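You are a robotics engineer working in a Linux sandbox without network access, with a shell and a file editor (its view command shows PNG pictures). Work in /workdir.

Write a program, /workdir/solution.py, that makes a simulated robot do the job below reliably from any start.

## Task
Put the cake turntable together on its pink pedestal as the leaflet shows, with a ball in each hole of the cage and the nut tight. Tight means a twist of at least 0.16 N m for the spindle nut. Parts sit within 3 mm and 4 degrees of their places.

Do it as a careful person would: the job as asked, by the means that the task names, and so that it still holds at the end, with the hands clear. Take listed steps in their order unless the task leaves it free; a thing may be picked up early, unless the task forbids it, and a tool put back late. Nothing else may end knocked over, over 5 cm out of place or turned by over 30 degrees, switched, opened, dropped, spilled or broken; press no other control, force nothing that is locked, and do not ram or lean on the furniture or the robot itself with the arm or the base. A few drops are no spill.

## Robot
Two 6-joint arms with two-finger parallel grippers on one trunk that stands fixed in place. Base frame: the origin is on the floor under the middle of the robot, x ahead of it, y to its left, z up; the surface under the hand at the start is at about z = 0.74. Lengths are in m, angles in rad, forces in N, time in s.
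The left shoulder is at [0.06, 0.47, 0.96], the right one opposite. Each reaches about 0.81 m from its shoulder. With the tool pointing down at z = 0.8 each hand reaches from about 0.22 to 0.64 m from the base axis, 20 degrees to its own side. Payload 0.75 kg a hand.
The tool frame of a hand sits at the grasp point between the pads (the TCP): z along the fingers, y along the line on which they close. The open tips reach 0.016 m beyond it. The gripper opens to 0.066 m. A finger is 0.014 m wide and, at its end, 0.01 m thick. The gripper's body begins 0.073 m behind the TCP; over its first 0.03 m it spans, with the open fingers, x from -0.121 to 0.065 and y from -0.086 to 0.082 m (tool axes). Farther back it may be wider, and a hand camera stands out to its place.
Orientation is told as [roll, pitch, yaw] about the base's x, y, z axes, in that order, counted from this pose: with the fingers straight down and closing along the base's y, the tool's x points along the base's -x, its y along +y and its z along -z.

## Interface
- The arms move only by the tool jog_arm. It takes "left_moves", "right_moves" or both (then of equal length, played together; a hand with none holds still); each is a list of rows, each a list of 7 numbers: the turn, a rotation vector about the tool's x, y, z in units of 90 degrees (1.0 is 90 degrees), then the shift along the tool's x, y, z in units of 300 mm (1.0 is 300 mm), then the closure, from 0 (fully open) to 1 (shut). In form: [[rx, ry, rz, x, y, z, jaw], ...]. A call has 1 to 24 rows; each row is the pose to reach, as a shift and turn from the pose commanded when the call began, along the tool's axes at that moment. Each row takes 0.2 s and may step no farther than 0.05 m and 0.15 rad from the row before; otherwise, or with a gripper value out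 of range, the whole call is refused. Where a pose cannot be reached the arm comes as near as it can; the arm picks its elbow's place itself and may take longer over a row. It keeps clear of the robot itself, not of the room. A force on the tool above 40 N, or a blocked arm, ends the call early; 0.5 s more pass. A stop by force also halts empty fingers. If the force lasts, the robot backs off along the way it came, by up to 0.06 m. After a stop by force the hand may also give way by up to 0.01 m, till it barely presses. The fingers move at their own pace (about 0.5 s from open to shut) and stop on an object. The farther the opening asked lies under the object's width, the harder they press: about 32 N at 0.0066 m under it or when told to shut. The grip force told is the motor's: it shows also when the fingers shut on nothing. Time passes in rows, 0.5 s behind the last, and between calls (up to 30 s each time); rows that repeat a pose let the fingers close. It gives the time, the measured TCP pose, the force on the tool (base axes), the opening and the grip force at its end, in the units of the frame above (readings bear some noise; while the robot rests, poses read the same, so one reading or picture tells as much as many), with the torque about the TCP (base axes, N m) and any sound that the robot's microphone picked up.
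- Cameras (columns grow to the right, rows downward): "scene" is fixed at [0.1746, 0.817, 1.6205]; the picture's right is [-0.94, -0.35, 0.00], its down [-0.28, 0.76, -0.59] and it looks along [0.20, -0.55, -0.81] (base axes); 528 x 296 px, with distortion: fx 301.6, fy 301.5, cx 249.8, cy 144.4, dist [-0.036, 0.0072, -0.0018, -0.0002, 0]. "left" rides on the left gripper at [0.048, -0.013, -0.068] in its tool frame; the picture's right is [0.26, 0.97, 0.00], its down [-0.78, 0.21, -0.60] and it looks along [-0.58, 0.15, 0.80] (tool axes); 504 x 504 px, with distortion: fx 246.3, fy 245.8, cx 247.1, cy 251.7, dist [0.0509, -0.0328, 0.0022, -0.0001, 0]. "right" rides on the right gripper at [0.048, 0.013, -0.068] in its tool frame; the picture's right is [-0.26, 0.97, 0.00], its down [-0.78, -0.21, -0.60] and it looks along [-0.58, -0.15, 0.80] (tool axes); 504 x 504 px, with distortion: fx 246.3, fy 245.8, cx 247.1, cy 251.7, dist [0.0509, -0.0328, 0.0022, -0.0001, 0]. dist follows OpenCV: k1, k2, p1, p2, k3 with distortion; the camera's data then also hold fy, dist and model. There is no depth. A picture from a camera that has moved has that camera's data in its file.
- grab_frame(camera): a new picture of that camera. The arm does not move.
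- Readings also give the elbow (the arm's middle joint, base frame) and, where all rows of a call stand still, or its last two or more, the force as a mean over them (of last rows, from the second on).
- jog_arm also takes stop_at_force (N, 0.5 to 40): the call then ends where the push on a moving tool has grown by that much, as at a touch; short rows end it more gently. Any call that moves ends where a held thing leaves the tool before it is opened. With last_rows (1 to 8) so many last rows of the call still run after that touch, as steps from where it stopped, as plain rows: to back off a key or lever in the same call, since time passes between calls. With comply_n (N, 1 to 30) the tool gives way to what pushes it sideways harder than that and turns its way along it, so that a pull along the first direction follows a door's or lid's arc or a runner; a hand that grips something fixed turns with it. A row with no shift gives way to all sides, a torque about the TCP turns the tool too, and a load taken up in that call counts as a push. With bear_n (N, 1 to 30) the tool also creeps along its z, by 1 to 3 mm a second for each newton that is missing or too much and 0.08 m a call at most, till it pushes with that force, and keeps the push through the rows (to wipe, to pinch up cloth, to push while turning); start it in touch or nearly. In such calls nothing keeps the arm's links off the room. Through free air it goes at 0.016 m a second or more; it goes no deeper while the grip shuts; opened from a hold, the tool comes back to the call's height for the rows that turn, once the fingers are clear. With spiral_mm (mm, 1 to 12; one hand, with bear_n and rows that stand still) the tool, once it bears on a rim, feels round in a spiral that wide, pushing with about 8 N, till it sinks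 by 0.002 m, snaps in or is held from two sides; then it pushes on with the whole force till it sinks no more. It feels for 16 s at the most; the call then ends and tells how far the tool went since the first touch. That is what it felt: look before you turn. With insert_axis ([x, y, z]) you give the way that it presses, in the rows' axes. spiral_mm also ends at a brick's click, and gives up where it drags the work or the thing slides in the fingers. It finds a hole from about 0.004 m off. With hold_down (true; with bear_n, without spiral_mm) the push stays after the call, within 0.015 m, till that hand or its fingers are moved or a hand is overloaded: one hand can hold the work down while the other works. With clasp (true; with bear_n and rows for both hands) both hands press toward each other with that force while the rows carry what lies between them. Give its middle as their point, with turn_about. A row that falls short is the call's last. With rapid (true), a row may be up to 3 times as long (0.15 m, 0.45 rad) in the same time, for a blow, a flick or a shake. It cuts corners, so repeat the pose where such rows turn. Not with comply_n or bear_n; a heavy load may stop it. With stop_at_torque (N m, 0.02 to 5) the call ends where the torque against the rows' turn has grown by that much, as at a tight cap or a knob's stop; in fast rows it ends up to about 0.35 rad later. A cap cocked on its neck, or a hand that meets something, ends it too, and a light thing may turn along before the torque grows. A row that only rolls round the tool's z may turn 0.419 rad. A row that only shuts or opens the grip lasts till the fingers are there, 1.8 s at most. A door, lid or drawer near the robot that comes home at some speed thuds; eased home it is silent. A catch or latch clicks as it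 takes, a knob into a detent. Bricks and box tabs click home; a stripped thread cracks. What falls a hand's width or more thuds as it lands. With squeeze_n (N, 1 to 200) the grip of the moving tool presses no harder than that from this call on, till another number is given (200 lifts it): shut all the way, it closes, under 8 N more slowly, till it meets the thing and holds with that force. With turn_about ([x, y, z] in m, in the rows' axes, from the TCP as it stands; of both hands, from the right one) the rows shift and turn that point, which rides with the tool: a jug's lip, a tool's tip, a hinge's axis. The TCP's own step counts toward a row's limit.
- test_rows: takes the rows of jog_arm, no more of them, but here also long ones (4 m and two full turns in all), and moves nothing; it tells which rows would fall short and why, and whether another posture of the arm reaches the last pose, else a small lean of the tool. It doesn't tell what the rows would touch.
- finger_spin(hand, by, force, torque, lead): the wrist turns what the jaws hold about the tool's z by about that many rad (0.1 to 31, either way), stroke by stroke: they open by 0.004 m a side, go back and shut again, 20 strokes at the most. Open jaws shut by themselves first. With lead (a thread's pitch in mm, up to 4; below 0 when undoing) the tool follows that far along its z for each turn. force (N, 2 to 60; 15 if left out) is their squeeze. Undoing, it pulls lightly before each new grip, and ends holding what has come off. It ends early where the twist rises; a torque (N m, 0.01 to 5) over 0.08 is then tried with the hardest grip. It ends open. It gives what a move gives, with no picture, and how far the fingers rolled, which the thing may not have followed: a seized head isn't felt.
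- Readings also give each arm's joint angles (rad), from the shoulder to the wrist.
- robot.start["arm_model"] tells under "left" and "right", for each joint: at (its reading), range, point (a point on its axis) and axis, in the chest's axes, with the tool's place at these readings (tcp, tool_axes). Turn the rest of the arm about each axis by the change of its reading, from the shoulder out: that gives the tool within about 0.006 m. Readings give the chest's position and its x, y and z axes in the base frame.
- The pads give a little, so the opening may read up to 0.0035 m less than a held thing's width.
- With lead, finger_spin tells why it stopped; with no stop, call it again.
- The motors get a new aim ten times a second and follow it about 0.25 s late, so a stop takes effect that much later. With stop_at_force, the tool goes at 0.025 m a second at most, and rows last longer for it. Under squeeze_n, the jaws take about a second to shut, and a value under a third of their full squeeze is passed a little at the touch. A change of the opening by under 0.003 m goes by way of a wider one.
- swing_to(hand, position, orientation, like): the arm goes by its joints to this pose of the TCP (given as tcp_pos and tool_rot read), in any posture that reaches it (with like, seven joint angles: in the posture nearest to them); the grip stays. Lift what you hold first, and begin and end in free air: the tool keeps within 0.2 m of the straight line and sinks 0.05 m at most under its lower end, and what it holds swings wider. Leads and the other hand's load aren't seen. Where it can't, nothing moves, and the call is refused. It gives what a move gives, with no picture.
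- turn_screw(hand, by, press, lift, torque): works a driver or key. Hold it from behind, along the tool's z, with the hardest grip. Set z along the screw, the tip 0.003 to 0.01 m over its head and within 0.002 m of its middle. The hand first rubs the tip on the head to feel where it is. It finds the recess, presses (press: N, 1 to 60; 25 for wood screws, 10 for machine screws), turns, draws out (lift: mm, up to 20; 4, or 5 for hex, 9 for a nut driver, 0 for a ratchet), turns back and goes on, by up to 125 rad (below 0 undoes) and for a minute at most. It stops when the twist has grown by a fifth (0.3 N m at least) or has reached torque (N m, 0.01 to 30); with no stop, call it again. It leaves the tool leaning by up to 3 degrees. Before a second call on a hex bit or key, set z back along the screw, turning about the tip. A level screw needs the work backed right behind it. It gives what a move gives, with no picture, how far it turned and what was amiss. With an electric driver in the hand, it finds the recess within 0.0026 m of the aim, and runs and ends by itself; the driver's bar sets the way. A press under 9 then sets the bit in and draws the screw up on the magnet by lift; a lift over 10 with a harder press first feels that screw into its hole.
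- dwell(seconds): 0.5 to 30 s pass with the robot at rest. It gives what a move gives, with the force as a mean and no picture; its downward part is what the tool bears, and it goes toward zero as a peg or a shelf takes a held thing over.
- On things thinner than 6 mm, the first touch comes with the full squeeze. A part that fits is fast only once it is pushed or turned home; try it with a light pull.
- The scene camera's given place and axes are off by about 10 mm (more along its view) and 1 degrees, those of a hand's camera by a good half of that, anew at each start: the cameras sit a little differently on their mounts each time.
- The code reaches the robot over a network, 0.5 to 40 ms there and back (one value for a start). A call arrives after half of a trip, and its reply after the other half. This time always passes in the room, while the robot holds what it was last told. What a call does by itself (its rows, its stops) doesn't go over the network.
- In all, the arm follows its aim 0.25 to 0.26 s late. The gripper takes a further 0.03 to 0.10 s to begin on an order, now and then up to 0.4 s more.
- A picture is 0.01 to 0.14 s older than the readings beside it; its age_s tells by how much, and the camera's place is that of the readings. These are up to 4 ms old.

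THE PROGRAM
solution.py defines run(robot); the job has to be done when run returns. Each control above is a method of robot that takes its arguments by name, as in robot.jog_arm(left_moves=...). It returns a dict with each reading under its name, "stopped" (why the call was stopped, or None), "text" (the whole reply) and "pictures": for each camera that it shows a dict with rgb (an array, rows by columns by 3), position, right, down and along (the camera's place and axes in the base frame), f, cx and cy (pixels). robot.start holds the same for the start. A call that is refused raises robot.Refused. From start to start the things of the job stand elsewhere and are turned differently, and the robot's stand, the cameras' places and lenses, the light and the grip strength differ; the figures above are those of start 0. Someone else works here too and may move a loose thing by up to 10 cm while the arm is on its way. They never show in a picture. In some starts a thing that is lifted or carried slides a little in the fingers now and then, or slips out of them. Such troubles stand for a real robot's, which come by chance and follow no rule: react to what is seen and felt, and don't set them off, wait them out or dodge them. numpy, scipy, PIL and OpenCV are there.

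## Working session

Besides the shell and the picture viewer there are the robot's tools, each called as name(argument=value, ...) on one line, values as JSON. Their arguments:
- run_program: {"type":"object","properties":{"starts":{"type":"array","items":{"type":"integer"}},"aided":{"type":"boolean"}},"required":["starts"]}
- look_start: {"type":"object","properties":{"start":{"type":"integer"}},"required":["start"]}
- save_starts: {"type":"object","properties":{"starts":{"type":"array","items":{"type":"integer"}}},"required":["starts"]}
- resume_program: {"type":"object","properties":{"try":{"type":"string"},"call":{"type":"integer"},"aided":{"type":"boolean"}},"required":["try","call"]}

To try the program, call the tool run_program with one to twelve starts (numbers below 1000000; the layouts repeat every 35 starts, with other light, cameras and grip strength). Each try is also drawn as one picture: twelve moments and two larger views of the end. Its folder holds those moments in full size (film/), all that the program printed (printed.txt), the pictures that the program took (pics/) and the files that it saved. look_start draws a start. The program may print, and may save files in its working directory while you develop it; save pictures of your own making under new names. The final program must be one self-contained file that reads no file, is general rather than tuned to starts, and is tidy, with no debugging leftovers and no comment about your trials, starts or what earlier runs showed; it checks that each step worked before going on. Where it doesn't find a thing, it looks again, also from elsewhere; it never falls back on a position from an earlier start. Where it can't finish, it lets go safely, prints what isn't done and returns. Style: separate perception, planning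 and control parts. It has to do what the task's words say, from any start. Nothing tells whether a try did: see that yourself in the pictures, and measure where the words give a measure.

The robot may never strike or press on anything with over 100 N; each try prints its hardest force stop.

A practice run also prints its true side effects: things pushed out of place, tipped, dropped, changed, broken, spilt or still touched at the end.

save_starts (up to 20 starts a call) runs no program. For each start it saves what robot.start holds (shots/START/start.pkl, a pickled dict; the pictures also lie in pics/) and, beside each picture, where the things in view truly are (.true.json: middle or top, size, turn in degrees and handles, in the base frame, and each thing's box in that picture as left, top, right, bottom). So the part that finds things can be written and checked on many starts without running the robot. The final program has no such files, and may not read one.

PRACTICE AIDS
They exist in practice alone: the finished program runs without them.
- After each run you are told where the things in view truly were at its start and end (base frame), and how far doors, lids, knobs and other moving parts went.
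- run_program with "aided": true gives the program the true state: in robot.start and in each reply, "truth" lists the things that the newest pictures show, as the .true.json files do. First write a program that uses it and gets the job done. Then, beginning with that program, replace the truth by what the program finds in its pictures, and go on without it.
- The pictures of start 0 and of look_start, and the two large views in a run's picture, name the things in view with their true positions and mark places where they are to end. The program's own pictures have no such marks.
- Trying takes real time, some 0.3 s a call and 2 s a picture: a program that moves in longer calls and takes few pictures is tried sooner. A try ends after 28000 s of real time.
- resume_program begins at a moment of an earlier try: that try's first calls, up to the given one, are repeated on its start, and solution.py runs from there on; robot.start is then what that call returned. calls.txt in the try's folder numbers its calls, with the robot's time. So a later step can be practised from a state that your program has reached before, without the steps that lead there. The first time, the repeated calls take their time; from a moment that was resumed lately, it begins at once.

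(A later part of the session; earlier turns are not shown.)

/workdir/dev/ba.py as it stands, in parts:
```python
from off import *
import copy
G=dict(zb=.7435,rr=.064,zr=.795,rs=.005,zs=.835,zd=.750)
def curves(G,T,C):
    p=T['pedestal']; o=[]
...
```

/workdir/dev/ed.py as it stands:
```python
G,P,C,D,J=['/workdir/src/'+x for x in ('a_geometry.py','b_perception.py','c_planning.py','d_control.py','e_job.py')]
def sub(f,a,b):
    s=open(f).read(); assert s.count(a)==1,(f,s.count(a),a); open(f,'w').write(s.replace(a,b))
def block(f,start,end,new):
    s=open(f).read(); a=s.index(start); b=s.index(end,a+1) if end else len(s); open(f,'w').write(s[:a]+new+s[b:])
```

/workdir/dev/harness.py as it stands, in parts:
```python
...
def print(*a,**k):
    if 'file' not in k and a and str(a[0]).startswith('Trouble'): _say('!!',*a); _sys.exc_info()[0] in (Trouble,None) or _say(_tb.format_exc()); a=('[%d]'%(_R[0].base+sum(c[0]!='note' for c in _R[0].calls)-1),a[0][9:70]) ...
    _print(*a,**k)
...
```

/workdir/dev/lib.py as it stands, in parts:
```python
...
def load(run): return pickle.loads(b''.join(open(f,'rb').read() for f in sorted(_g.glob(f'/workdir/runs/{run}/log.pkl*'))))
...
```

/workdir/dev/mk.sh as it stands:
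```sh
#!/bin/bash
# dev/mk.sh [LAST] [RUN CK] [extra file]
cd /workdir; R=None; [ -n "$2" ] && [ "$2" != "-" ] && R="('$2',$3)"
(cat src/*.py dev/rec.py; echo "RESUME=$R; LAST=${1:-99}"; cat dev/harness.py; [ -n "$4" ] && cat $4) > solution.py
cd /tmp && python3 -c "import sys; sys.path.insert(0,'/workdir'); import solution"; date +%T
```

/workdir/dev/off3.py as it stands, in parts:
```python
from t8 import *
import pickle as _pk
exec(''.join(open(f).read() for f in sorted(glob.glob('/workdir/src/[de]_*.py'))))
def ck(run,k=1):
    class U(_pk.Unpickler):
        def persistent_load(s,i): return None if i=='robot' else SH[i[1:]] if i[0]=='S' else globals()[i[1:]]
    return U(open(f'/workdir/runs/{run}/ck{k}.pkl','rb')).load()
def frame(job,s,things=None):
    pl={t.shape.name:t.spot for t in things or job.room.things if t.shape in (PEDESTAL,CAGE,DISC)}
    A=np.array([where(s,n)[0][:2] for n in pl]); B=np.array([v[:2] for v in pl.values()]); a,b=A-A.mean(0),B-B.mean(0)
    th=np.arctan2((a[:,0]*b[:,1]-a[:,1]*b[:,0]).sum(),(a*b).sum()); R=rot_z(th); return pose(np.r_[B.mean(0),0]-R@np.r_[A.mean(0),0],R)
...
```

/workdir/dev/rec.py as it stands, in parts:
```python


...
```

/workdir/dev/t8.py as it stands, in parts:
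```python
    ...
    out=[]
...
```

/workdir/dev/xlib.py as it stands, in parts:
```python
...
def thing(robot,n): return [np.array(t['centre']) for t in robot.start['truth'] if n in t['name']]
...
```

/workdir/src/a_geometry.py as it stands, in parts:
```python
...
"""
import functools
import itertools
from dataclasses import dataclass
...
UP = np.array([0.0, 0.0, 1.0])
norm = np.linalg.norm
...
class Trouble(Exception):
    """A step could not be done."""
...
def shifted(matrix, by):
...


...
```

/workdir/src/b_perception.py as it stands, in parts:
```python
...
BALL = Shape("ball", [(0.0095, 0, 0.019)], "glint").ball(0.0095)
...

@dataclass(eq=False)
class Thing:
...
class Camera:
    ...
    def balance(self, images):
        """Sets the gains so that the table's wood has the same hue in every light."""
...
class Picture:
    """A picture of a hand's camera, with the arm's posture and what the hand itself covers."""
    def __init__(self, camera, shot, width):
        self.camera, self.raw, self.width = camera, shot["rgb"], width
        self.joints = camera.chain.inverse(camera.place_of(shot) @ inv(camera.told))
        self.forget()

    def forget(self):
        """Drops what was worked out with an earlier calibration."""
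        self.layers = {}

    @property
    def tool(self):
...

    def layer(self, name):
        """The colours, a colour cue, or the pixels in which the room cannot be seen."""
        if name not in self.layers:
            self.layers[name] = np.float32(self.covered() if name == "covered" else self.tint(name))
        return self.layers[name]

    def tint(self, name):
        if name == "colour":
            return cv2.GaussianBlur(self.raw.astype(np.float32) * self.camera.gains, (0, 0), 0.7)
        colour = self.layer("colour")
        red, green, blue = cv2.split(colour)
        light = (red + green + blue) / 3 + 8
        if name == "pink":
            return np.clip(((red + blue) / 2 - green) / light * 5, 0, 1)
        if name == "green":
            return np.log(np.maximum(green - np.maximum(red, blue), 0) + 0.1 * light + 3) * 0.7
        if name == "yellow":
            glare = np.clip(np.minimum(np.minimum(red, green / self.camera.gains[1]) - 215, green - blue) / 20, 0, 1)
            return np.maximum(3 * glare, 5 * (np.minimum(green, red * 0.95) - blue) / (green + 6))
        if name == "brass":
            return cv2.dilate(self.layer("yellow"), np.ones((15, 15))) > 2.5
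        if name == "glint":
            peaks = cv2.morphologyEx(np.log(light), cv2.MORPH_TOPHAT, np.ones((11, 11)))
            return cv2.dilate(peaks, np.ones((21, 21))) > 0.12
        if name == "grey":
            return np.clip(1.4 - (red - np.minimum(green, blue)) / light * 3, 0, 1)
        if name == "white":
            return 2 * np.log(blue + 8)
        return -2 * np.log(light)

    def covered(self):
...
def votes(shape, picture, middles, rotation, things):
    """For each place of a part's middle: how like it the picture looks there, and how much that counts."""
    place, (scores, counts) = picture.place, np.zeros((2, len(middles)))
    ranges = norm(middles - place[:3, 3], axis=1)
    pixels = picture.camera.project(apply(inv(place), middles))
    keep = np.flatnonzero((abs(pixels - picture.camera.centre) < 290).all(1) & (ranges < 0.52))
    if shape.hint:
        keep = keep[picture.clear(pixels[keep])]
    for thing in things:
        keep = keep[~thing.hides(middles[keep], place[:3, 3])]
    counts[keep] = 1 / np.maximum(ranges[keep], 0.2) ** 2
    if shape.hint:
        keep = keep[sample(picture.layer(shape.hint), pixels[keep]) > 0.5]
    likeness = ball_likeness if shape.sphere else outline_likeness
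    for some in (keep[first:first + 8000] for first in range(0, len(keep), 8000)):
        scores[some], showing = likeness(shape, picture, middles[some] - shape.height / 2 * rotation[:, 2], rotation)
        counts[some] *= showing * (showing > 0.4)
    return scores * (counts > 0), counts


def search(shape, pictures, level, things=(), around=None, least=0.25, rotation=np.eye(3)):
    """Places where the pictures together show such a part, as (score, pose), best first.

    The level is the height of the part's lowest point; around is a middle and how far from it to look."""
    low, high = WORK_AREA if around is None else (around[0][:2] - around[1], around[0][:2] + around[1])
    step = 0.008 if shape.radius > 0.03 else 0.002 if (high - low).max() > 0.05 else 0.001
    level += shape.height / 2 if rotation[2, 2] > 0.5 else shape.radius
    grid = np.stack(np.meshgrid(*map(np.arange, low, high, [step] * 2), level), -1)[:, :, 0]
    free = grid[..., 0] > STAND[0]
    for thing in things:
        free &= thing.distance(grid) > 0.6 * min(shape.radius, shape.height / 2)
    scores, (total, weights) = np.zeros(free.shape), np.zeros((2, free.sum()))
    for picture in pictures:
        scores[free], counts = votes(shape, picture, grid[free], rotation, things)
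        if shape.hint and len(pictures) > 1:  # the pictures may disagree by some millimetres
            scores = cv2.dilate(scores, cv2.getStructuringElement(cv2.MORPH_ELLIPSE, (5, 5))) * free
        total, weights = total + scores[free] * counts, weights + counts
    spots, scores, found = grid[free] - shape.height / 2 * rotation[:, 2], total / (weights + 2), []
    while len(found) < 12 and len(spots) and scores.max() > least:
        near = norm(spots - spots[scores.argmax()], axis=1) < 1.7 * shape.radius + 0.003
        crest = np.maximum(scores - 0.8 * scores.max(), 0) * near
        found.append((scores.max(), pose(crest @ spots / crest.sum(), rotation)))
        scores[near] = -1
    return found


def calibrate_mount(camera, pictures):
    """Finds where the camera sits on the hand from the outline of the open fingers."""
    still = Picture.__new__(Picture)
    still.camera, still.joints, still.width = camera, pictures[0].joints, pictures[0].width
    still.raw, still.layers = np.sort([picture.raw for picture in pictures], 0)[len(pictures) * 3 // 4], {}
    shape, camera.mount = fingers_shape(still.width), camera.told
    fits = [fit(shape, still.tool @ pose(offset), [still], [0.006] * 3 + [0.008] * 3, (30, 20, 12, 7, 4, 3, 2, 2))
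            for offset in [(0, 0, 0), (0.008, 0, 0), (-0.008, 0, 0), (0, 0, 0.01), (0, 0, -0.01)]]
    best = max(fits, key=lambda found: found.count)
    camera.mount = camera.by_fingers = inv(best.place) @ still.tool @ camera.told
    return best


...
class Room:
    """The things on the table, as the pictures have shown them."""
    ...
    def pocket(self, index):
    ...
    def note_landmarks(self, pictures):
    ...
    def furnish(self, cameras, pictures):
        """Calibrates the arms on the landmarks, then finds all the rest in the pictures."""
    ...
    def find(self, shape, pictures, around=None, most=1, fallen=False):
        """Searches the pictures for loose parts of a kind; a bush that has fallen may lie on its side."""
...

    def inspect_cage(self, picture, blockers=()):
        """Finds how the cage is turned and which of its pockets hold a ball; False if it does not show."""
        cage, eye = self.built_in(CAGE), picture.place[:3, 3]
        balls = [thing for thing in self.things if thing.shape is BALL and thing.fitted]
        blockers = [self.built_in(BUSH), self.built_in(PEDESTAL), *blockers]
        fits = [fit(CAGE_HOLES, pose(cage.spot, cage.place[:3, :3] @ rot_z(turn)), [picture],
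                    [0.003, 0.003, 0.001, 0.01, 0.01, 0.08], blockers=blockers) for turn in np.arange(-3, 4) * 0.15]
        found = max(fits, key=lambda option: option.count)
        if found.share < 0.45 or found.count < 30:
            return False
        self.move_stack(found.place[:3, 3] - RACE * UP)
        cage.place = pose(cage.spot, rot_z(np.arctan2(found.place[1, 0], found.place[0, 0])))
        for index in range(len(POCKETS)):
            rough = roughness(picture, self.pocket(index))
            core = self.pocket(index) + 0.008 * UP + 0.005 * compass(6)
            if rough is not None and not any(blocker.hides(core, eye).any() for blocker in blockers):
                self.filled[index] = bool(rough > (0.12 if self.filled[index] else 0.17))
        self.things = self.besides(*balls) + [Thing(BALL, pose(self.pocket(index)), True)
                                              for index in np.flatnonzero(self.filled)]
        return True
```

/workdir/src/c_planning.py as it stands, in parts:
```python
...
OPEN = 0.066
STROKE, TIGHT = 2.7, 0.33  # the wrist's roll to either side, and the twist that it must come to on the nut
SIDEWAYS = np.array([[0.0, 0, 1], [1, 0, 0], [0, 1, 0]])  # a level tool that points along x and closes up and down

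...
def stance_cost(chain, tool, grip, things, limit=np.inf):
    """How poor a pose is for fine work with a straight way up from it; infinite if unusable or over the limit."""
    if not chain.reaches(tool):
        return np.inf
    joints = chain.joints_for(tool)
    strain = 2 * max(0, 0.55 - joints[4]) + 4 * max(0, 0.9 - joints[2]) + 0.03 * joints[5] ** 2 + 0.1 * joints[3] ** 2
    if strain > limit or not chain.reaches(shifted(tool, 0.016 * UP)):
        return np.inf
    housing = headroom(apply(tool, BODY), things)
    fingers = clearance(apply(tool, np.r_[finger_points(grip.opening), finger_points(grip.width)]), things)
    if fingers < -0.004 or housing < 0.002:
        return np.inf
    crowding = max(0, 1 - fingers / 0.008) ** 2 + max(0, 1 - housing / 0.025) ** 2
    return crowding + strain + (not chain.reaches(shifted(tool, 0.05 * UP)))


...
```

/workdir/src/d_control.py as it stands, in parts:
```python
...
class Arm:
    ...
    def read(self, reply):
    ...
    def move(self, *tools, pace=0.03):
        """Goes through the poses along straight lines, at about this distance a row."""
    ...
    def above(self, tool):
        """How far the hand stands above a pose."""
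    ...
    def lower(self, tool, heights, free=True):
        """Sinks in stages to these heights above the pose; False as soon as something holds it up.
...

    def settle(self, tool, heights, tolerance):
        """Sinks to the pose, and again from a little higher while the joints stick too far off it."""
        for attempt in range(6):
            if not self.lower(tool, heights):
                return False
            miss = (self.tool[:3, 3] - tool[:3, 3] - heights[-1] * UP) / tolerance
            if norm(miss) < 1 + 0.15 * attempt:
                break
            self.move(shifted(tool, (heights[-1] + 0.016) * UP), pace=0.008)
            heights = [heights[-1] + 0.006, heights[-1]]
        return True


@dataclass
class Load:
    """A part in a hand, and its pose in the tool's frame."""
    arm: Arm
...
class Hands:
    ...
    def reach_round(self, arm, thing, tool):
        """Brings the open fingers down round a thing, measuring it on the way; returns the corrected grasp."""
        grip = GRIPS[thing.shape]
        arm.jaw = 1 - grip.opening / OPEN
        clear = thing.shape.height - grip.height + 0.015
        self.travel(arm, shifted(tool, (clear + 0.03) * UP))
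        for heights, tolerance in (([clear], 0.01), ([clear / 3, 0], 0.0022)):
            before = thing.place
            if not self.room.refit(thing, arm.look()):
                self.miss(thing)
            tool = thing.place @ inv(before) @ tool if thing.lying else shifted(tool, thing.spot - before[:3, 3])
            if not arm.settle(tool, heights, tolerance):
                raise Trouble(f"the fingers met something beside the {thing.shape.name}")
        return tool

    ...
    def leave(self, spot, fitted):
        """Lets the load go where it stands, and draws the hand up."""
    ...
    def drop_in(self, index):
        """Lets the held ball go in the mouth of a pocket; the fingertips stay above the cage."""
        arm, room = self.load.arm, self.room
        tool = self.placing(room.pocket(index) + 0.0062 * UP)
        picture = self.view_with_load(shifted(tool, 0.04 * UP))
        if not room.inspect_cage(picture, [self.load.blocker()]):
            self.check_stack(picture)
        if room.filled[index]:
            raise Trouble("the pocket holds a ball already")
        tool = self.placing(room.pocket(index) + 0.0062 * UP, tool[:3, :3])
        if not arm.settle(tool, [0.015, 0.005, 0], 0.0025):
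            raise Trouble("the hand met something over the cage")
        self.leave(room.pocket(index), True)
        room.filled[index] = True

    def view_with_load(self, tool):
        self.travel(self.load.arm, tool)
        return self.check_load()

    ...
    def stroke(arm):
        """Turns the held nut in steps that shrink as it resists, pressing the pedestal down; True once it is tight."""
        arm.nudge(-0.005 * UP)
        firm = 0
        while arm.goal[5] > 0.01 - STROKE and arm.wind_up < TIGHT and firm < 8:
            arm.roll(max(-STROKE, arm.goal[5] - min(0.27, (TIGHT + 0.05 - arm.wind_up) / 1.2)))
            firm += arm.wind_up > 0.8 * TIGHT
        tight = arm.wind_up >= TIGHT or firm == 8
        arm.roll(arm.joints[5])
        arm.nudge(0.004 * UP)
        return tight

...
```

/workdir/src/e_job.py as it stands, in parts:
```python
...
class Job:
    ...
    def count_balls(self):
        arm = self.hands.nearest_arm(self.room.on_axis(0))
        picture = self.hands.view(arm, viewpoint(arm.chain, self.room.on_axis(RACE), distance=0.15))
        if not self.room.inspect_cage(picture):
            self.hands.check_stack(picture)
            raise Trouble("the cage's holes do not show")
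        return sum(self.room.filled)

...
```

```bash
cd /workdir; cat > dev/t44.py <<'EOF'
import re,glob,sys,numpy as np
for f in sorted(sum((glob.glob(f'/workdir/runs/{p}*/dev.txt') for p in sys.argv[1:]),[])):
    T=open(f).read(); i=T.find('tightening the nut')
    if i<0: continue
    strokes=[]; cur=None
    for l in T[i:].split('\n'):
        if 'STEP' in l and 'platter' in l: break
        if 'jaw 0 ' in l: cur=[]; strokes.append(cur)
        elif 'jaw' in l: cur=None
        m=re.search(r'roll (\S+) -> (\S+) wind (\S+) (\S+) .*w (\S+)',l)
        if m and cur is not None: cur.append((float(m[3]),float(m[4])))
    k=next((j for j,s in enumerate(strokes) if s and max(w for w,_ in s)>.2),len(strokes)-1)
    early=[w for s in strokes[:k] for w,_ in s[:-1]]
    s=[w for w,_ in strokes[k][:-1]]; j=next((j for j,w in enumerate(s) if w>.12),0)
    print(f[14:-8].replace('start',''),len(strokes),k,'early %.2f/%.2f'%(np.median(early),max(early)) if early else '',len(s),' '.join('%d'%round(100*w) for w in s[max(0,j-2):]),'|',' '.join('%d'%round(100*w) for s in strokes[k+1:k+2] for w,_ in s[:-1]))
EOF
python3 dev/t44.py 026 027 029
```

```text
026_38 7 6 early 0.07/0.12 5 23 22 31 30 40 | 
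026_77 7 5 early 0.04/0.09 21 3 11 20 21 | 38
026_81 7 6 early 0.08/0.13 4 3 8 21 34 | 
026_82 7 6 early 0.08/0.11 13 6 11 24 28 26 33 | 
026_91 7 6 early 0.05/0.10 7 6 9 19 29 33 30 33 | 
026_92 6 5 early 0.09/0.15 24 5 7 13 3 9 11 24 26 30 37 | 
026_96 7 6 early 0.06/0.14 5 21 22 30 27 42 | 
027_110 7 6 early 0.07/0.19 3 22 30 33 | 
027_125 7 6 early 0.07/0.10 5 16 26 30 30 35 | 
027_131 7 6 early 0.07/0.15 5 21 24 28 32 39 | 
027_138 7 6 early 0.07/0.20 3 30 26 42 | 
027_37 7 5 early 0.05/0.11 21 3 6 15 21 | 20 33
027_39 7 6 early 0.07/0.15 22 6 3 21 17 32 25 31 23 12 25 28 24 12 29 27 26 18 5 23 16 23 34 | 
027_41 7 6 early 0.06/0.19 4 7 28 30 35 | 
027_43 7 5 early 0.06/0.11 21 12 11 25 | 26 28 31 39
027_45 7 5 early 0.08/0.12 22 9 4 25 15 25 | 28 29 34
027_48 7 6 early 0.06/0.11 6 13 18 26 28 26 40 | 
027_59 6 5 early 0.06/0.13 21 3 5 14 24 33 | 
029_140 7 6 early 0.04/0.20 2 20 33 | 
029_155 7 6 early 0.07/0.18 3 26 30 33 | 
029_158 10 6 early 0.03/0.13 12 21 21 28 30 24 16 17 30 26 13 30 5 | 22 7 26 23 12 28 25 12
029_159 7 5 early 0.07/0.13 21 7 7 25 31 | 25 24 8 36
029_163 6 5 early 0.08/0.14 23 10 9 25 32 34 | 
029_165 7 6 early 0.08/0.12 16 6 11 24 28 28 32 32 26 21 14 32 33 22 21 6 27 | 
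029_167 7 5 early 0.05/0.10 21 7 8 26 26 | 27 31 38
029_168 7 6 early 0.07/0.12 7 6 11 20 26 24 34 | 
029_169 7 6 early 0.06/0.12 12 12 26 28 30 29 29 21 12 30 33 31 28 | 
```

```bash
cd /workdir/dev; export OMP_NUM_THREADS=1 OPENBLAS_NUM_THREADS=1; ls ../runs/029_start156/pics | tr '\n' ' '; cat ../runs/029_start156/pics/004_left.json | head -c 900
```

```text
000_left.json 000_left.png 000_right.json 000_right.png 000_scene.json 000_scene.png 005_left.json 005_left.png 007_left.json 007_left.png 010_left.json 010_left.png 012_left.json 012_left.png 016_left.json 016_left.png 020_left.json 020_left.png 022_left.json 022_left.png 025_left.json 025_left.png 028_left.json 028_left.png 031_left.json 031_left.png 034_right.json 034_right.png 036_right.json 036_right.png 038_right.json 038_right.png 041_right.json 041_right.png 045_right.json 045_right.png 048_right.json 048_right.png 050_right.json 050_right.png 053_right.json 053_right.png 055_right.json 055_right.png cat: ../runs/029_start156/pics/004_left.json: No such file or directory
```

```bash
cd /workdir; python3 - <<'EOF'
import re,glob,numpy as np
E=[];F=[];A=[];EE=[];FF=[]
for f in sorted(glob.glob('/workdir/runs/02[679]*/dev.txt')):
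    T=open(f).read()
    def vals(l): return [None if x=='None' else float(x) for x in re.findall(r' r (None|\d\.\d\d?)',re.sub(r'(\.\d\d)\d+ ',r'\1 ',l))][:6]
    if 'STEP 1 the bush' in T: a,b='ball 1','a ball in each'
    L=T.split('\n'); idx=[i for i,l in enumerate(L) if l.startswith(' r ')]
    if not idx: continue
    E+=[v for v in vals(L[idx[0]]) if v is not None]
    j=next((i for i,l in enumerate(L) if 'a ball in each' in l),None)
    if j:
        k=[i for i in idx if i>j]
        if k: F+=[v for v in vals(L[k[0]]) if v is not None]; A.append(sum(v is None for v in vals(L[k[0]])))
print('empty top',np.percentile(E,[50,90,97,100]),len(E)); print('filled top',np.percentile(F,[0,3,10,50]),len(F),A)
EOF
cat runs/029_start156/pics/005_left.json | tr -d ' \n' | head -c 900
```

```text
empty top [0.02 0.08 0.09 0.11] 208
filled top [0.15 0.16 0.18 0.25] 170 [1, 0, 0, 0, 0, 0, 0, 0, 0, 0, 0, 0, 0, 0, 0, 1, 1, 0, 0, 0, 1, 0, 0, 0, 0, 0, 0, 0, 0]
{"position":[0.3428,0.5802,1.0522],"right":[-0.4393,0.8978,0.0294],"down":[0.7739,0.3616,0.52],"along":[0.4563,0.2512,-0.8537],"f":246.3,"cx":247.1,"cy":251.7,"fy":245.8,"dist":[0.0509,-0.0328,0.0022,-0.0001,0],"model":"radial","age_s":0.025}
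```

```bash
cd /workdir/dev; export OMP_NUM_THREADS=1 OPENBLAS_NUM_THREADS=1; cat > t45.py <<'EOF'
# offline survey from a run's pics/: time and peak memory
from off3 import *
import json,resource,os
def rss(): return resource.getrusage(resource.RUSAGE_SELF).ru_maxrss//1024
run=sys.argv[1]; ref=ck('029_start140',0); room=Room(); pictures=[]; t=time.process_time(); print('base',rss())
files=sorted(glob.glob(f'/workdir/runs/{run}/pics/*.json'))[3:]
cams=[]
for arm,n in zip(ref.hands.arms,(10,9)):
    fs=[f for f in files if arm.hand in f][:n]
    Ps=[Picture(arm.camera,{**json.load(open(f)),'rgb':cv2.imread(f[:-4]+'png')[:,:,::-1].copy()},.0659) for f in fs]
    sw=Ps[:n-5]; arm.camera.balance([p.raw for p in sw]); calibrate_mount(arm.camera,sw); room.note_landmarks(Ps); pictures+=Ps; cams.append(arm.camera); print(arm.hand,rss(),time.process_time()-t)
room.furnish(cams,pictures); print(rss(),time.process_time()-t)
for th in room.things: print(th.shape.name,(th.spot*1e3).round(),end='; ')
EOF
python3 t45.py 029_start156
```

```text
base 95
left 269 21.167970394999998
right 354 33.610839395999996
390 71.613751171
platter [375. 512. 745.]; pedestal [460. 209. 740.]; cage [380. -41. 743.]; disc [545. -30. 743.]; leaflet [652. 212. 740.]; tray [460. -96. 740.]; tray [459. 530. 740.]; bush [610. 265. 740.]; nut [353. 336. 740.]; post [504. 531. 744.]; ball [386.  83. 740.]; ball [536.  88. 740.]; ball [483.  88. 740.]; ball [ 429. -293.  740.]; ball [ 554. -163.  744.]; ball [ 502. -147.  744.]; 
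```

```bash
cd /workdir; python3 - <<'EOF'
import re,glob,numpy as np
n=0
for f in sorted(glob.glob('/workdir/runs/02[679]*/dev.txt')):
    M=[(m[1],np.array(eval(m[2])),np.array(eval(m[3]))) for m in re.finditer(r'(\d+)   [lr] move (\[.*?\]) lean \S+ miss (\[.*?\])',open(f).read())]
    out=[]
    for a,b,c in zip(M,M[1:],M[3:]):
        if abs(a[1]-c[1]).max()<.05 and abs(b[1][2]-a[1][2]-16)<.1:
            n+=1
            if min(a[2][2],c[2][2])>2.2: out.append(f'{a[0]}:{a[2][2]},{c[2][2]}')
    if out: print(f[14:-8],' '.join(out[:8]))
print(n)
EOF
```

```text
026_start38 294:2.6,2.9
026_start82 350:3.5,2.4
027_start125 137:3.0,3.2
027_start48 325:3.0,3.6
029_start140 300:3.8,3.9
029_start154 168:5.3,5.9 171:5.9,6.1 226:5.3,5.3 229:5.3,5.5 244:5.9,5.7 247:5.7,5.5 262:5.9,5.3 265:5.3,5.3
029_start165 378:4.0,4.2 381:4.2,3.9
366
```

```bash
cd /workdir; sed -n '/^29[6-9] /p;/^30[0-9] /p' runs/029_start140/dev.txt | cut -c1-140; echo; sed -n '/^37[4-9] /p;/^38[0-9] /p;/^39[0-4] /p' runs/029_start165/dev.txt | cut -c1-140;  grep -n "STEP 12" -A40 runs/029_start165/dev.txt | grep -v "move" | cut -c1-140 | head
```

```text
296   fit disc [545.0, 14.2, 743.5] moved [-1.4, -0.2, 0.1] tilt [1.7, 5.9] 0.94 78
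297   l move [541.8, 17.2, 795.5] lean 0.48 miss [-0.3, -1.0, 2.0] w 58.4 
298   fit disc [545.1, 14.4, 743.7] moved [0.0, 0.2, 0.2] tilt [-0.8, 7.0] 0.951 78
299   l move [541.9, 17.4, 777.0] lean 0.48 miss [-2.7, 2.3, -5.3] w 58.4 
300   l move [541.9, 17.4, 767.7] lean 0.48 miss [3.2, -2.8, 3.8] w 58.4 
301   l move [541.9, 17.4, 783.7] lean 0.48 miss [-1.1, 1.3, -4.5] w 58.4 
302   l move [541.9, 17.4, 773.7] lean 0.48 miss [-1.9, 0.6, -1.3] w 58.4 
303   l move [541.9, 17.4, 767.7] lean 0.48 miss [2.1, -3.1, 3.9] w 58.4 
304   l move [541.9, 17.4, 783.7] lean 0.48 miss [-2.5, 2.6, -7.0] w 58.4 
305   l move [541.9, 17.4, 773.7] lean 0.48 miss [-1.0, 1.2, -0.5] w 58.4 
306   l move [541.9, 17.4, 767.7] lean 0.48 miss [-0.1, 0.2, 0.5] w 58.4 
307   l jaw 0 w 39.7 22.2 
308   l move [541.9, 17.4, 807.7] lean 0.48 miss [-2.1, 2.2, -8.7] w 39.7 
309   l move [535.6, 219.2, 799.5] lean 0.47 miss [-0.4, 0.3, -2.7] w 39.7 

374   fit disc [542.5, -10.6, 743.1] moved [-2.5, 0.3, -0.1] tilt [-4.3, -0.7] 0.976 82
375   r move [539.4, -13.6, 795.1] lean 0.48 miss [0.0, -1.4, 0.6] w 58.4 
376   fit disc [542.3, -10.6, 743.1] moved [-0.2, -0.0, 0.0] tilt [-6.5, -4.8] 0.915 75
377   r move [539.2, -13.6, 776.4] lean 0.48 miss [-2.7, -1.8, -2.6] w 58.4 
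378   r move [539.2, -13.6, 767.1] lean 0.48 miss [2.3, 2.6, 4.0] w 58.4 
379   r move [539.2, -13.6, 783.1] lean 0.48 miss [-1.7, -1.2, -6.7] w 58.4 
380   r move [539.2, -13.6, 773.1] lean 0.48 miss [-1.7, -0.4, -1.8] w 58.4 
381   r move [539.2, -13.6, 767.1] lean 0.48 miss [1.4, 3.8, 4.2] w 58.4 
382   r move [539.2, -13.6, 783.1] lean 0.48 miss [-2.0, -1.6, -8.3] w 58.4 
383   r move [539.2, -13.6, 773.1] lean 0.48 miss [-1.1, -1.8, -2.8] w 58.4 
384   r move [539.2, -13.6, 767.1] lean 0.48 miss [3.0, 2.3, 3.9] w 58.4 
385   r move [539.2, -13.6, 783.1] lean 0.48 miss [-4.5, -4.1, -11.3] w 58.4 
386   r move [539.2, -13.6, 773.1] lean 0.48 miss [-3.1, -2.1, -4.0] w 58.4 
387   r move [539.2, -13.6, 767.1] lean 0.48 miss [-0.3, 0.5, 1.1] w 58.4 
388   r jaw 0 w 39.3 24.9 
389   r move [539.2, -13.6, 807.1] lean 0.48 miss [-2.8, -2.1, -11.4] w 39.3 
390   r move [376.3, -11.6, 804.1] lean 0.47 miss [-1.9, -1.2, -4.2] w 39.3 
391   fit disc [376.7, -11.7, 774.8] moved [-1.8, 0.1, 0.7] tilt [-3.9, 4.3] 0.89 65
391   held disc [9.0, 0.8, 22.8] [-446.6, -0.2, -894.8] at [376.7, -11.7, 774.8] [-3.9, 4.3]
392   r move [378.3, -11.6, 780.4] lean 0.46 miss [-1.3, -0.9, -2.0] w 39.3 
393   r move [378.3, -11.6, 772.4] lean 0.46 miss [-0.1, 0.8, 0.9] w 39.3 
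394   r move [378.3, -11.6, 767.4] lean 0.46 miss [0.3, 1.3, 1.8] w 39.3 
514:445 STEP 12 starting the nut
525-464 !! Trouble: no nut can be found.
544-492   l jaw 0 w 26.2 24.6 
548-496   held nut [0.2, 0.3, 19.6] [-7.2, 19.1, -999.8] at [493.9, 227.6, 877.8] [-17.0, -12.9]
552-498   held nut [-0.1, 0.4, 19.9] [-53.4, 31.0, -998.1] at [494.7, 227.7, 861.8] [-61.8, 22.0]
```

```bash
cd /workdir/dev; export OMP_NUM_THREADS=1 OPENBLAS_NUM_THREADS=1; cat > /tmp/e5.py <<'EOF'
from ed import *
# memory
sub(P,'''        self.forget()

    def forget(self):
        """Drops what was worked out with an earlier calibration."""
        self.layers = {}
''','')
block(P,"    def layer(self, name):","    def tint(",'''    @functools.lru_cache(24)
    def layer(self, name):
        """The colours, a colour cue, or the pixels in which the room cannot be seen."""
        return np.float32(self.covered() if name == "covered" else self.tint(name))

''')
sub(P,'''        for picture in pictures:
            picture.forget()
''','')
sub(P,'''    still = Picture.__new__(Picture)
    still.camera, still.joints, still.width = camera, pictures[0].joints, pictures[0].width
    still.raw, still.layers = np.sort([picture.raw for picture in pictures], 0)[len(pictures) * 3 // 4], {}
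''','''    still = copy.copy(pictures[0])
    still.raw = np.sort([picture.raw for picture in pictures], 0)[len(pictures) * 3 // 4]
''')
sub(G,"import functools\n","import copy\nimport functools\n")
sub(P,"keep[first:first + 8000] for first in range(0, len(keep), 8000)","keep[first:first + 3000] for first in range(0, len(keep), 3000)")
# pockets
sub(P,'''    def inspect_cage(self, picture, blockers=()):
        """Finds how the cage is turned and which of its pockets hold a ball; False if it does not show."""
''','''    def inspect_cage(self, picture, blockers=(), margin=0.05):
        """Finds how the cage is turned and which of its pockets hold a ball; False if it does not show.

        What is known of a pocket stands unless the picture goes against it by the margin."""
''')
sub(P,"bool(rough > (0.12 if self.filled[index] else 0.17))","bool(rough > 0.13 + (-margin if self.filled[index] else margin))")
sub(J,"if not self.room.inspect_cage(picture):","if not self.room.inspect_cage(picture, margin=0.0):")
sub(D,'''        if not arm.settle(tool, [0.015, 0.005, 0], 0.0025):
            raise Trouble("the hand met something over the cage")
        self.leave(room.pocket(index), True)
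        room.filled[index] = True
''','''        room.filled[index] = True
        if not arm.settle(tool, [0.015, 0.005, 0], 0.0025):
            raise Trouble("something is in the pocket already")
        self.leave(room.pocket(index), True)
''')
# nut
sub(D,'''        while arm.goal[5] > 0.01 - STROKE and arm.wind_up < TIGHT and firm < 8:''','''        while arm.goal[5] > 0.01 - STROKE and arm.wind_up < TIGHT and firm < 4:''')
sub(D,"firm += arm.wind_up > 0.8 * TIGHT","firm += arm.wind_up > FIRM")
sub(D,"or firm == 8","or firm == 4")
sub(C,"STROKE, TIGHT = 2.7, 0.33  # the wrist's roll to either side, and the twist that it must come to on the nut\n",
 "STROKE = 2.7  # the wrist's roll to either side\nTIGHT, FIRM = 0.33, 0.2  # N m; the nut must stand the first twist once, or the second one over four steps\n")
# contact in settle
block(D,"    def settle(","@dataclass",'''    def settle(self, tool, heights, tolerance):
        """Sinks to the pose, and anew while the joints stick too far off it; False if something holds the hand up."""
        short = 0
        for attempt in range(6):
            if not self.lower(tool, heights):
                return False
            miss = self.tool[:3, 3] - tool[:3, 3] - heights[-1] * UP
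            short += miss[2] > 0.0046
            if norm(miss / tolerance) < 1 + 0.15 * attempt or short == 2:
                break
            self.move(shifted(tool, (heights[-1] + 0.016) * UP), pace=0.008)
            heights = [heights[-1] + 0.006, heights[-1]]
        return short < 2


''')
sub(D,'''                raise Trouble(f"the fingers met something beside the {thing.shape.name}")
''','''                if thing.shape is not BALL or arm.above(tool) > 0.0068:
                    raise Trouble(f"the fingers met something beside the {thing.shape.name}")
                arm.trim = np.zeros(6)  # resting on a tray's rim, the fingers still reach to the ball's middle
                arm.move(tool, pace=0.003)
''')
sub(C,"    crowding = max(0, 1 - fingers / 0.008) ** 2 + max(0, 1 - housing / 0.025) ** 2\n",
 "    crowding = max(0, 1 - fingers / 0.008) ** 2 + max(0, 1 - housing / 0.025) ** 2\n    crowding += 3 * norm(tool[:2, 2]) * (fingers < 0)  # only upright fingers can grip while they rest on a rim\n")
EOF
PYTHONPATH=. python3 /tmp/e5.py; python3 t45.py 029_start156
```

```text
base 95
left 195 8.105373378
right 203 14.594998373
213 35.885438313
platter [375. 512. 745.]; pedestal [460. 209. 740.]; cage [380. -41. 743.]; disc [545. -30. 743.]; leaflet [652. 212. 740.]; tray [460. -96. 740.]; tray [459. 530. 740.]; bush [610. 265. 740.]; nut [353. 336. 740.]; post [504. 531. 744.]; ball [386.  83. 740.]; ball [536.  88. 740.]; ball [483.  88. 740.]; ball [ 429. -293.  740.]; ball [ 554. -163.  744.]; ball [ 502. -147.  744.]; 
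```

```bash
cd /workdir; dev/mk.sh 8 029_start154 6
```

```text
17:54:51
```

resume_program(try="029_start154", call=161)

```text
start 154: the program ran to its end; ended at 532 s after 80 calls; force stops 0; side effects: none; picture: runs/030_start154/film.png
truly, at the start (base frame, m): turntable pedestal middle [0.4, 0.291, 0.794], turned -169.0 degrees; brass bush middle [0.576, 0.292, 0.761], turned -58.0 degrees; ball cage middle [0.38, 0.01, 0.753], turned -90.0 degrees; steel ball middle [0.595, -0.132, 0.753], turned -63.0 degrees; steel ball middle [0.358, -0.131, 0.753], turned -93.0 degrees; steel ball middle [0.482, -0.257, 0.749], turned -108.0 degrees; steel ball middle [0.31, -0.166, 0.753], turned 21.0 degrees; steel ball middle [0.317, 0.152, 0.749], turned 17.0 degrees; steel ball middle [0.359, -0.226, 0.749], turned 6.0 degrees; bearing disc middle [0.54, 0.01, 0.754], turned -90.0 degrees; turntable platter middle [0.491, 0.584, 0.789], turned -87.0 degrees; spindle nut middle [0.293, 0.592, 0.75], turned 11.0 degrees; bearing tray middle [0.46, -0.045, 0.746], turned -90.0 degrees
truly, at the end (base frame, m): turntable pedestal middle [0.4, 0.291, 0.794], turned -169.0 degrees; brass bush middle [0.399, 0.291, 0.816], turned -50.0 degrees; ball cage middle [0.399, 0.291, 0.804], turned -65.0 degrees; steel ball middle [0.353, 0.294, 0.804], turned 7.0 degrees; steel ball middle [0.482, -0.257, 0.749], turned -108.0 degrees; steel ball middle [0.378, 0.334, 0.804], turned 155.0 degrees; steel ball middle [0.446, 0.287, 0.804], turned 20.0 degrees; steel ball middle [0.359, -0.226, 0.749], turned 6.0 degrees; bearing disc middle [0.546, 0.011, 0.754], turned -90.0 degrees; turntable platter middle [0.491, 0.584, 0.789], turned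 -87.0 degrees; spindle nut middle [0.293, 0.592, 0.75], turned 11.0 degrees; platter tray middle [0.446, 0.581, 0.772], turned -87.0 degrees; bearing tray middle [0.47, -0.041, 0.746], turned -90.0 degrees; turntable leaflet middle [0.745, 0.322, 0.873], turned -89.0 degrees
ok 7
```

```bash
cd /workdir; grep -v "fit holes" runs/030_start154/dev.txt | head -48 | cut -c1-150
```

```text
161 STEP 6 ball 3
163   r move [311.6, -164.0, 816.5] lean 0.00 miss [0.2, 2.1, 1.4] w 34.4 
165   r move [311.5, -166.0, 786.5] lean 0.00 miss [-1.2, 0.3, -0.1] w 34.4 
167   r move [311.3, -165.8, 770.2] lean 0.00 miss [0.2, -0.0, -1.1] w 34.4 
168   r move [311.3, -165.8, 762.0] lean 0.00 miss [0.4, 0.3, 5.5] w 35.2 
169   r move [311.3, -165.8, 778.0] lean 0.00 miss [-1.8, -1.8, -3.4] w 34.5 
170   r move [311.3, -165.8, 768.0] lean 0.00 miss [0.4, 0.9, -0.1] w 34.9 
171   r move [311.3, -165.8, 762.0] lean 0.00 miss [1.2, 1.2, 5.9] w 35.8 
172   r move [311.3, -165.8, 762.0] lean 0.00 miss [1.0, 1.4, 5.9] w 36.2 
173   r jaw 0 w 17.5 22.0 
174   r move [311.3, -165.8, 802.0] lean 0.00 miss [-1.1, 0.3, -2.4] w 17.5 
175   l move [320.0, 500.0, 970.0] lean 0.00 miss [0.5, -1.7, 0.7] w 34.5 
177   r move [340.3, 0.3, 802.9] lean 0.00 miss [0.1, -1.3, 0.4] w 17.5 
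178   fit ball [341.1, -0.6, 779.6] moved [-0.2, 1.5, 0.5] tilt [-6.9, 11.8] 0.737 14
178   held ball [-0.9, 0.9, 23.3] [3.0, 9.1, -1000.0] at [341.1, -0.6, 779.6] [-6.9, 11.8]
179   r move [340.4, -1.3, 779.3] lean 0.00 miss [0.8, -0.4, 2.0] w 17.5 
180   r move [340.4, -1.3, 771.3] lean 0.00 miss [0.4, -1.0, -0.3] w 17.5 
181   r move [340.4, -1.3, 766.3] lean 0.00 miss [0.7, -0.5, 0.0] w 17.5 
182   r jaw 0.034 w 34.5 0.1 
183   r move [340.4, -1.3, 811.3] lean 0.00 miss [-0.3, -0.1, -0.6] w 34.5 
185   r move [320.0, -500.0, 970.0] lean 0.00 miss [0.3, 1.4, 1.2] w 34.5 
187   l move [340.3, -0.4, 816.5] lean 0.00 miss [0.5, -1.6, 1.2] w 34.5 
189   l move [341.9, -0.8, 786.5] lean 0.00 miss [-1.1, 0.9, -2.1] w 34.5 
191   l move [341.8, -0.2, 770.2] lean 0.00 miss [0.2, -0.7, -0.1] w 34.5 
192   l move [341.8, -0.2, 762.0] lean 0.00 miss [1.2, -0.3, 1.0] w 34.5 
193   l jaw 0 w 17.3 21.8 
194   l move [341.8, -0.2, 802.0] lean 0.00 miss [-0.9, 2.2, -3.4] w 17.3 
196   l move [377.2, 332.9, 859.9] lean 0.00 miss [0.8, -0.8, -1.8] w 17.3 
197   fit ball [376.3, 332.4, 840.0] moved [-0.5, -0.4, 0.5] tilt [1.0, -1.1] 0.889 16
197   held ball [1.8, -0.5, 18.5] [-2.8, -1.8, -1000.0] at [376.3, 332.4, 840.0] [1.0, -1.1]
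 r None r None r 0.03 r 0.02 r 0.04 r None198   l move [379.1, 334.6, 834.4] lean 0.00 miss [-0.3, 0.5, -1.7] w 17.3 
199   l move [379.1, 334.6, 824.4] lean 0.00 miss [-0.9, 0.8, -1.8] w 17.3 
200   l move [379.1, 334.6, 819.4] lean 0.00 miss [0.0, -0.0, -1.7] w 17.3 
201   l jaw 0.034 w 34.5 0.0 
202   l move [379.1, 334.6, 864.4] lean 0.00 miss [-0.8, 0.5, -1.1] w 34.5 
 r 0.17 r 0.17 r 0.31 r 0.02 r 0.04 r None203 cpu 13.442
203 STEP 7 ball 4
205   r move [594.4, -130.8, 816.9] lean 0.32 miss [0.4, 0.7, 3.1] w 34.5 
207   r move [596.5, -129.8, 786.9] lean 0.32 miss [0.8, -0.6, 1.8] w 34.5 
209   r move [598.1, -130.4, 770.6] lean 0.32 miss [-0.0, -0.3, 0.6] w 34.5 
210   r move [598.1, -130.4, 762.4] lean 0.32 miss [1.0, 0.6, 0.1] w 34.5 
211   r jaw 0 w 17.4 21.4 
212   r move [598.1, -130.4, 802.4] lean 0.32 miss [-2.7, -0.7, -7.6] w 17.4 
213   l move [320.0, 500.0, 970.0] lean 0.00 miss [1.1, -3.6, 0.2] w 34.5 
215   r move [341.0, 1.6, 797.4] lean 0.00 miss [-1.1, -1.6, 1.0] w 17.4 
216   fit ball [338.8, -5.0, 780.8] moved [0.1, -0.3, -0.1] tilt [168.3, 278.1] 0.444 8
216   held ball NONE
217   r move [341.0, 1.6, 774.4] lean 0.00 miss [0.3, 0.7, 0.7] w 17.4 
```

```bash
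cd /workdir; ls; wc -l src/*.py; cat dev/mk.sh
```

```text
dev
old
pics
runs
shots
solution.py
src
start0
view
   149 src/a_geometry.py
   737 src/b_perception.py
   343 src/c_planning.py
   579 src/d_control.py
   165 src/e_job.py
  1973 total
#!/bin/bash
# dev/mk.sh [LAST] [RUN CK] [extra file]
cd /workdir; R=None; [ -n "$2" ] && [ "$2" != "-" ] && R="('$2',$3)"
(cat src/*.py dev/rec.py; echo "RESUME=$R; LAST=${1:-99}"; cat dev/harness.py; [ -n "$4" ] && cat $4) > solution.py
cd /tmp && python3 -c "import sys; sys.path.insert(0,'/workdir'); import solution"; date +%T
```

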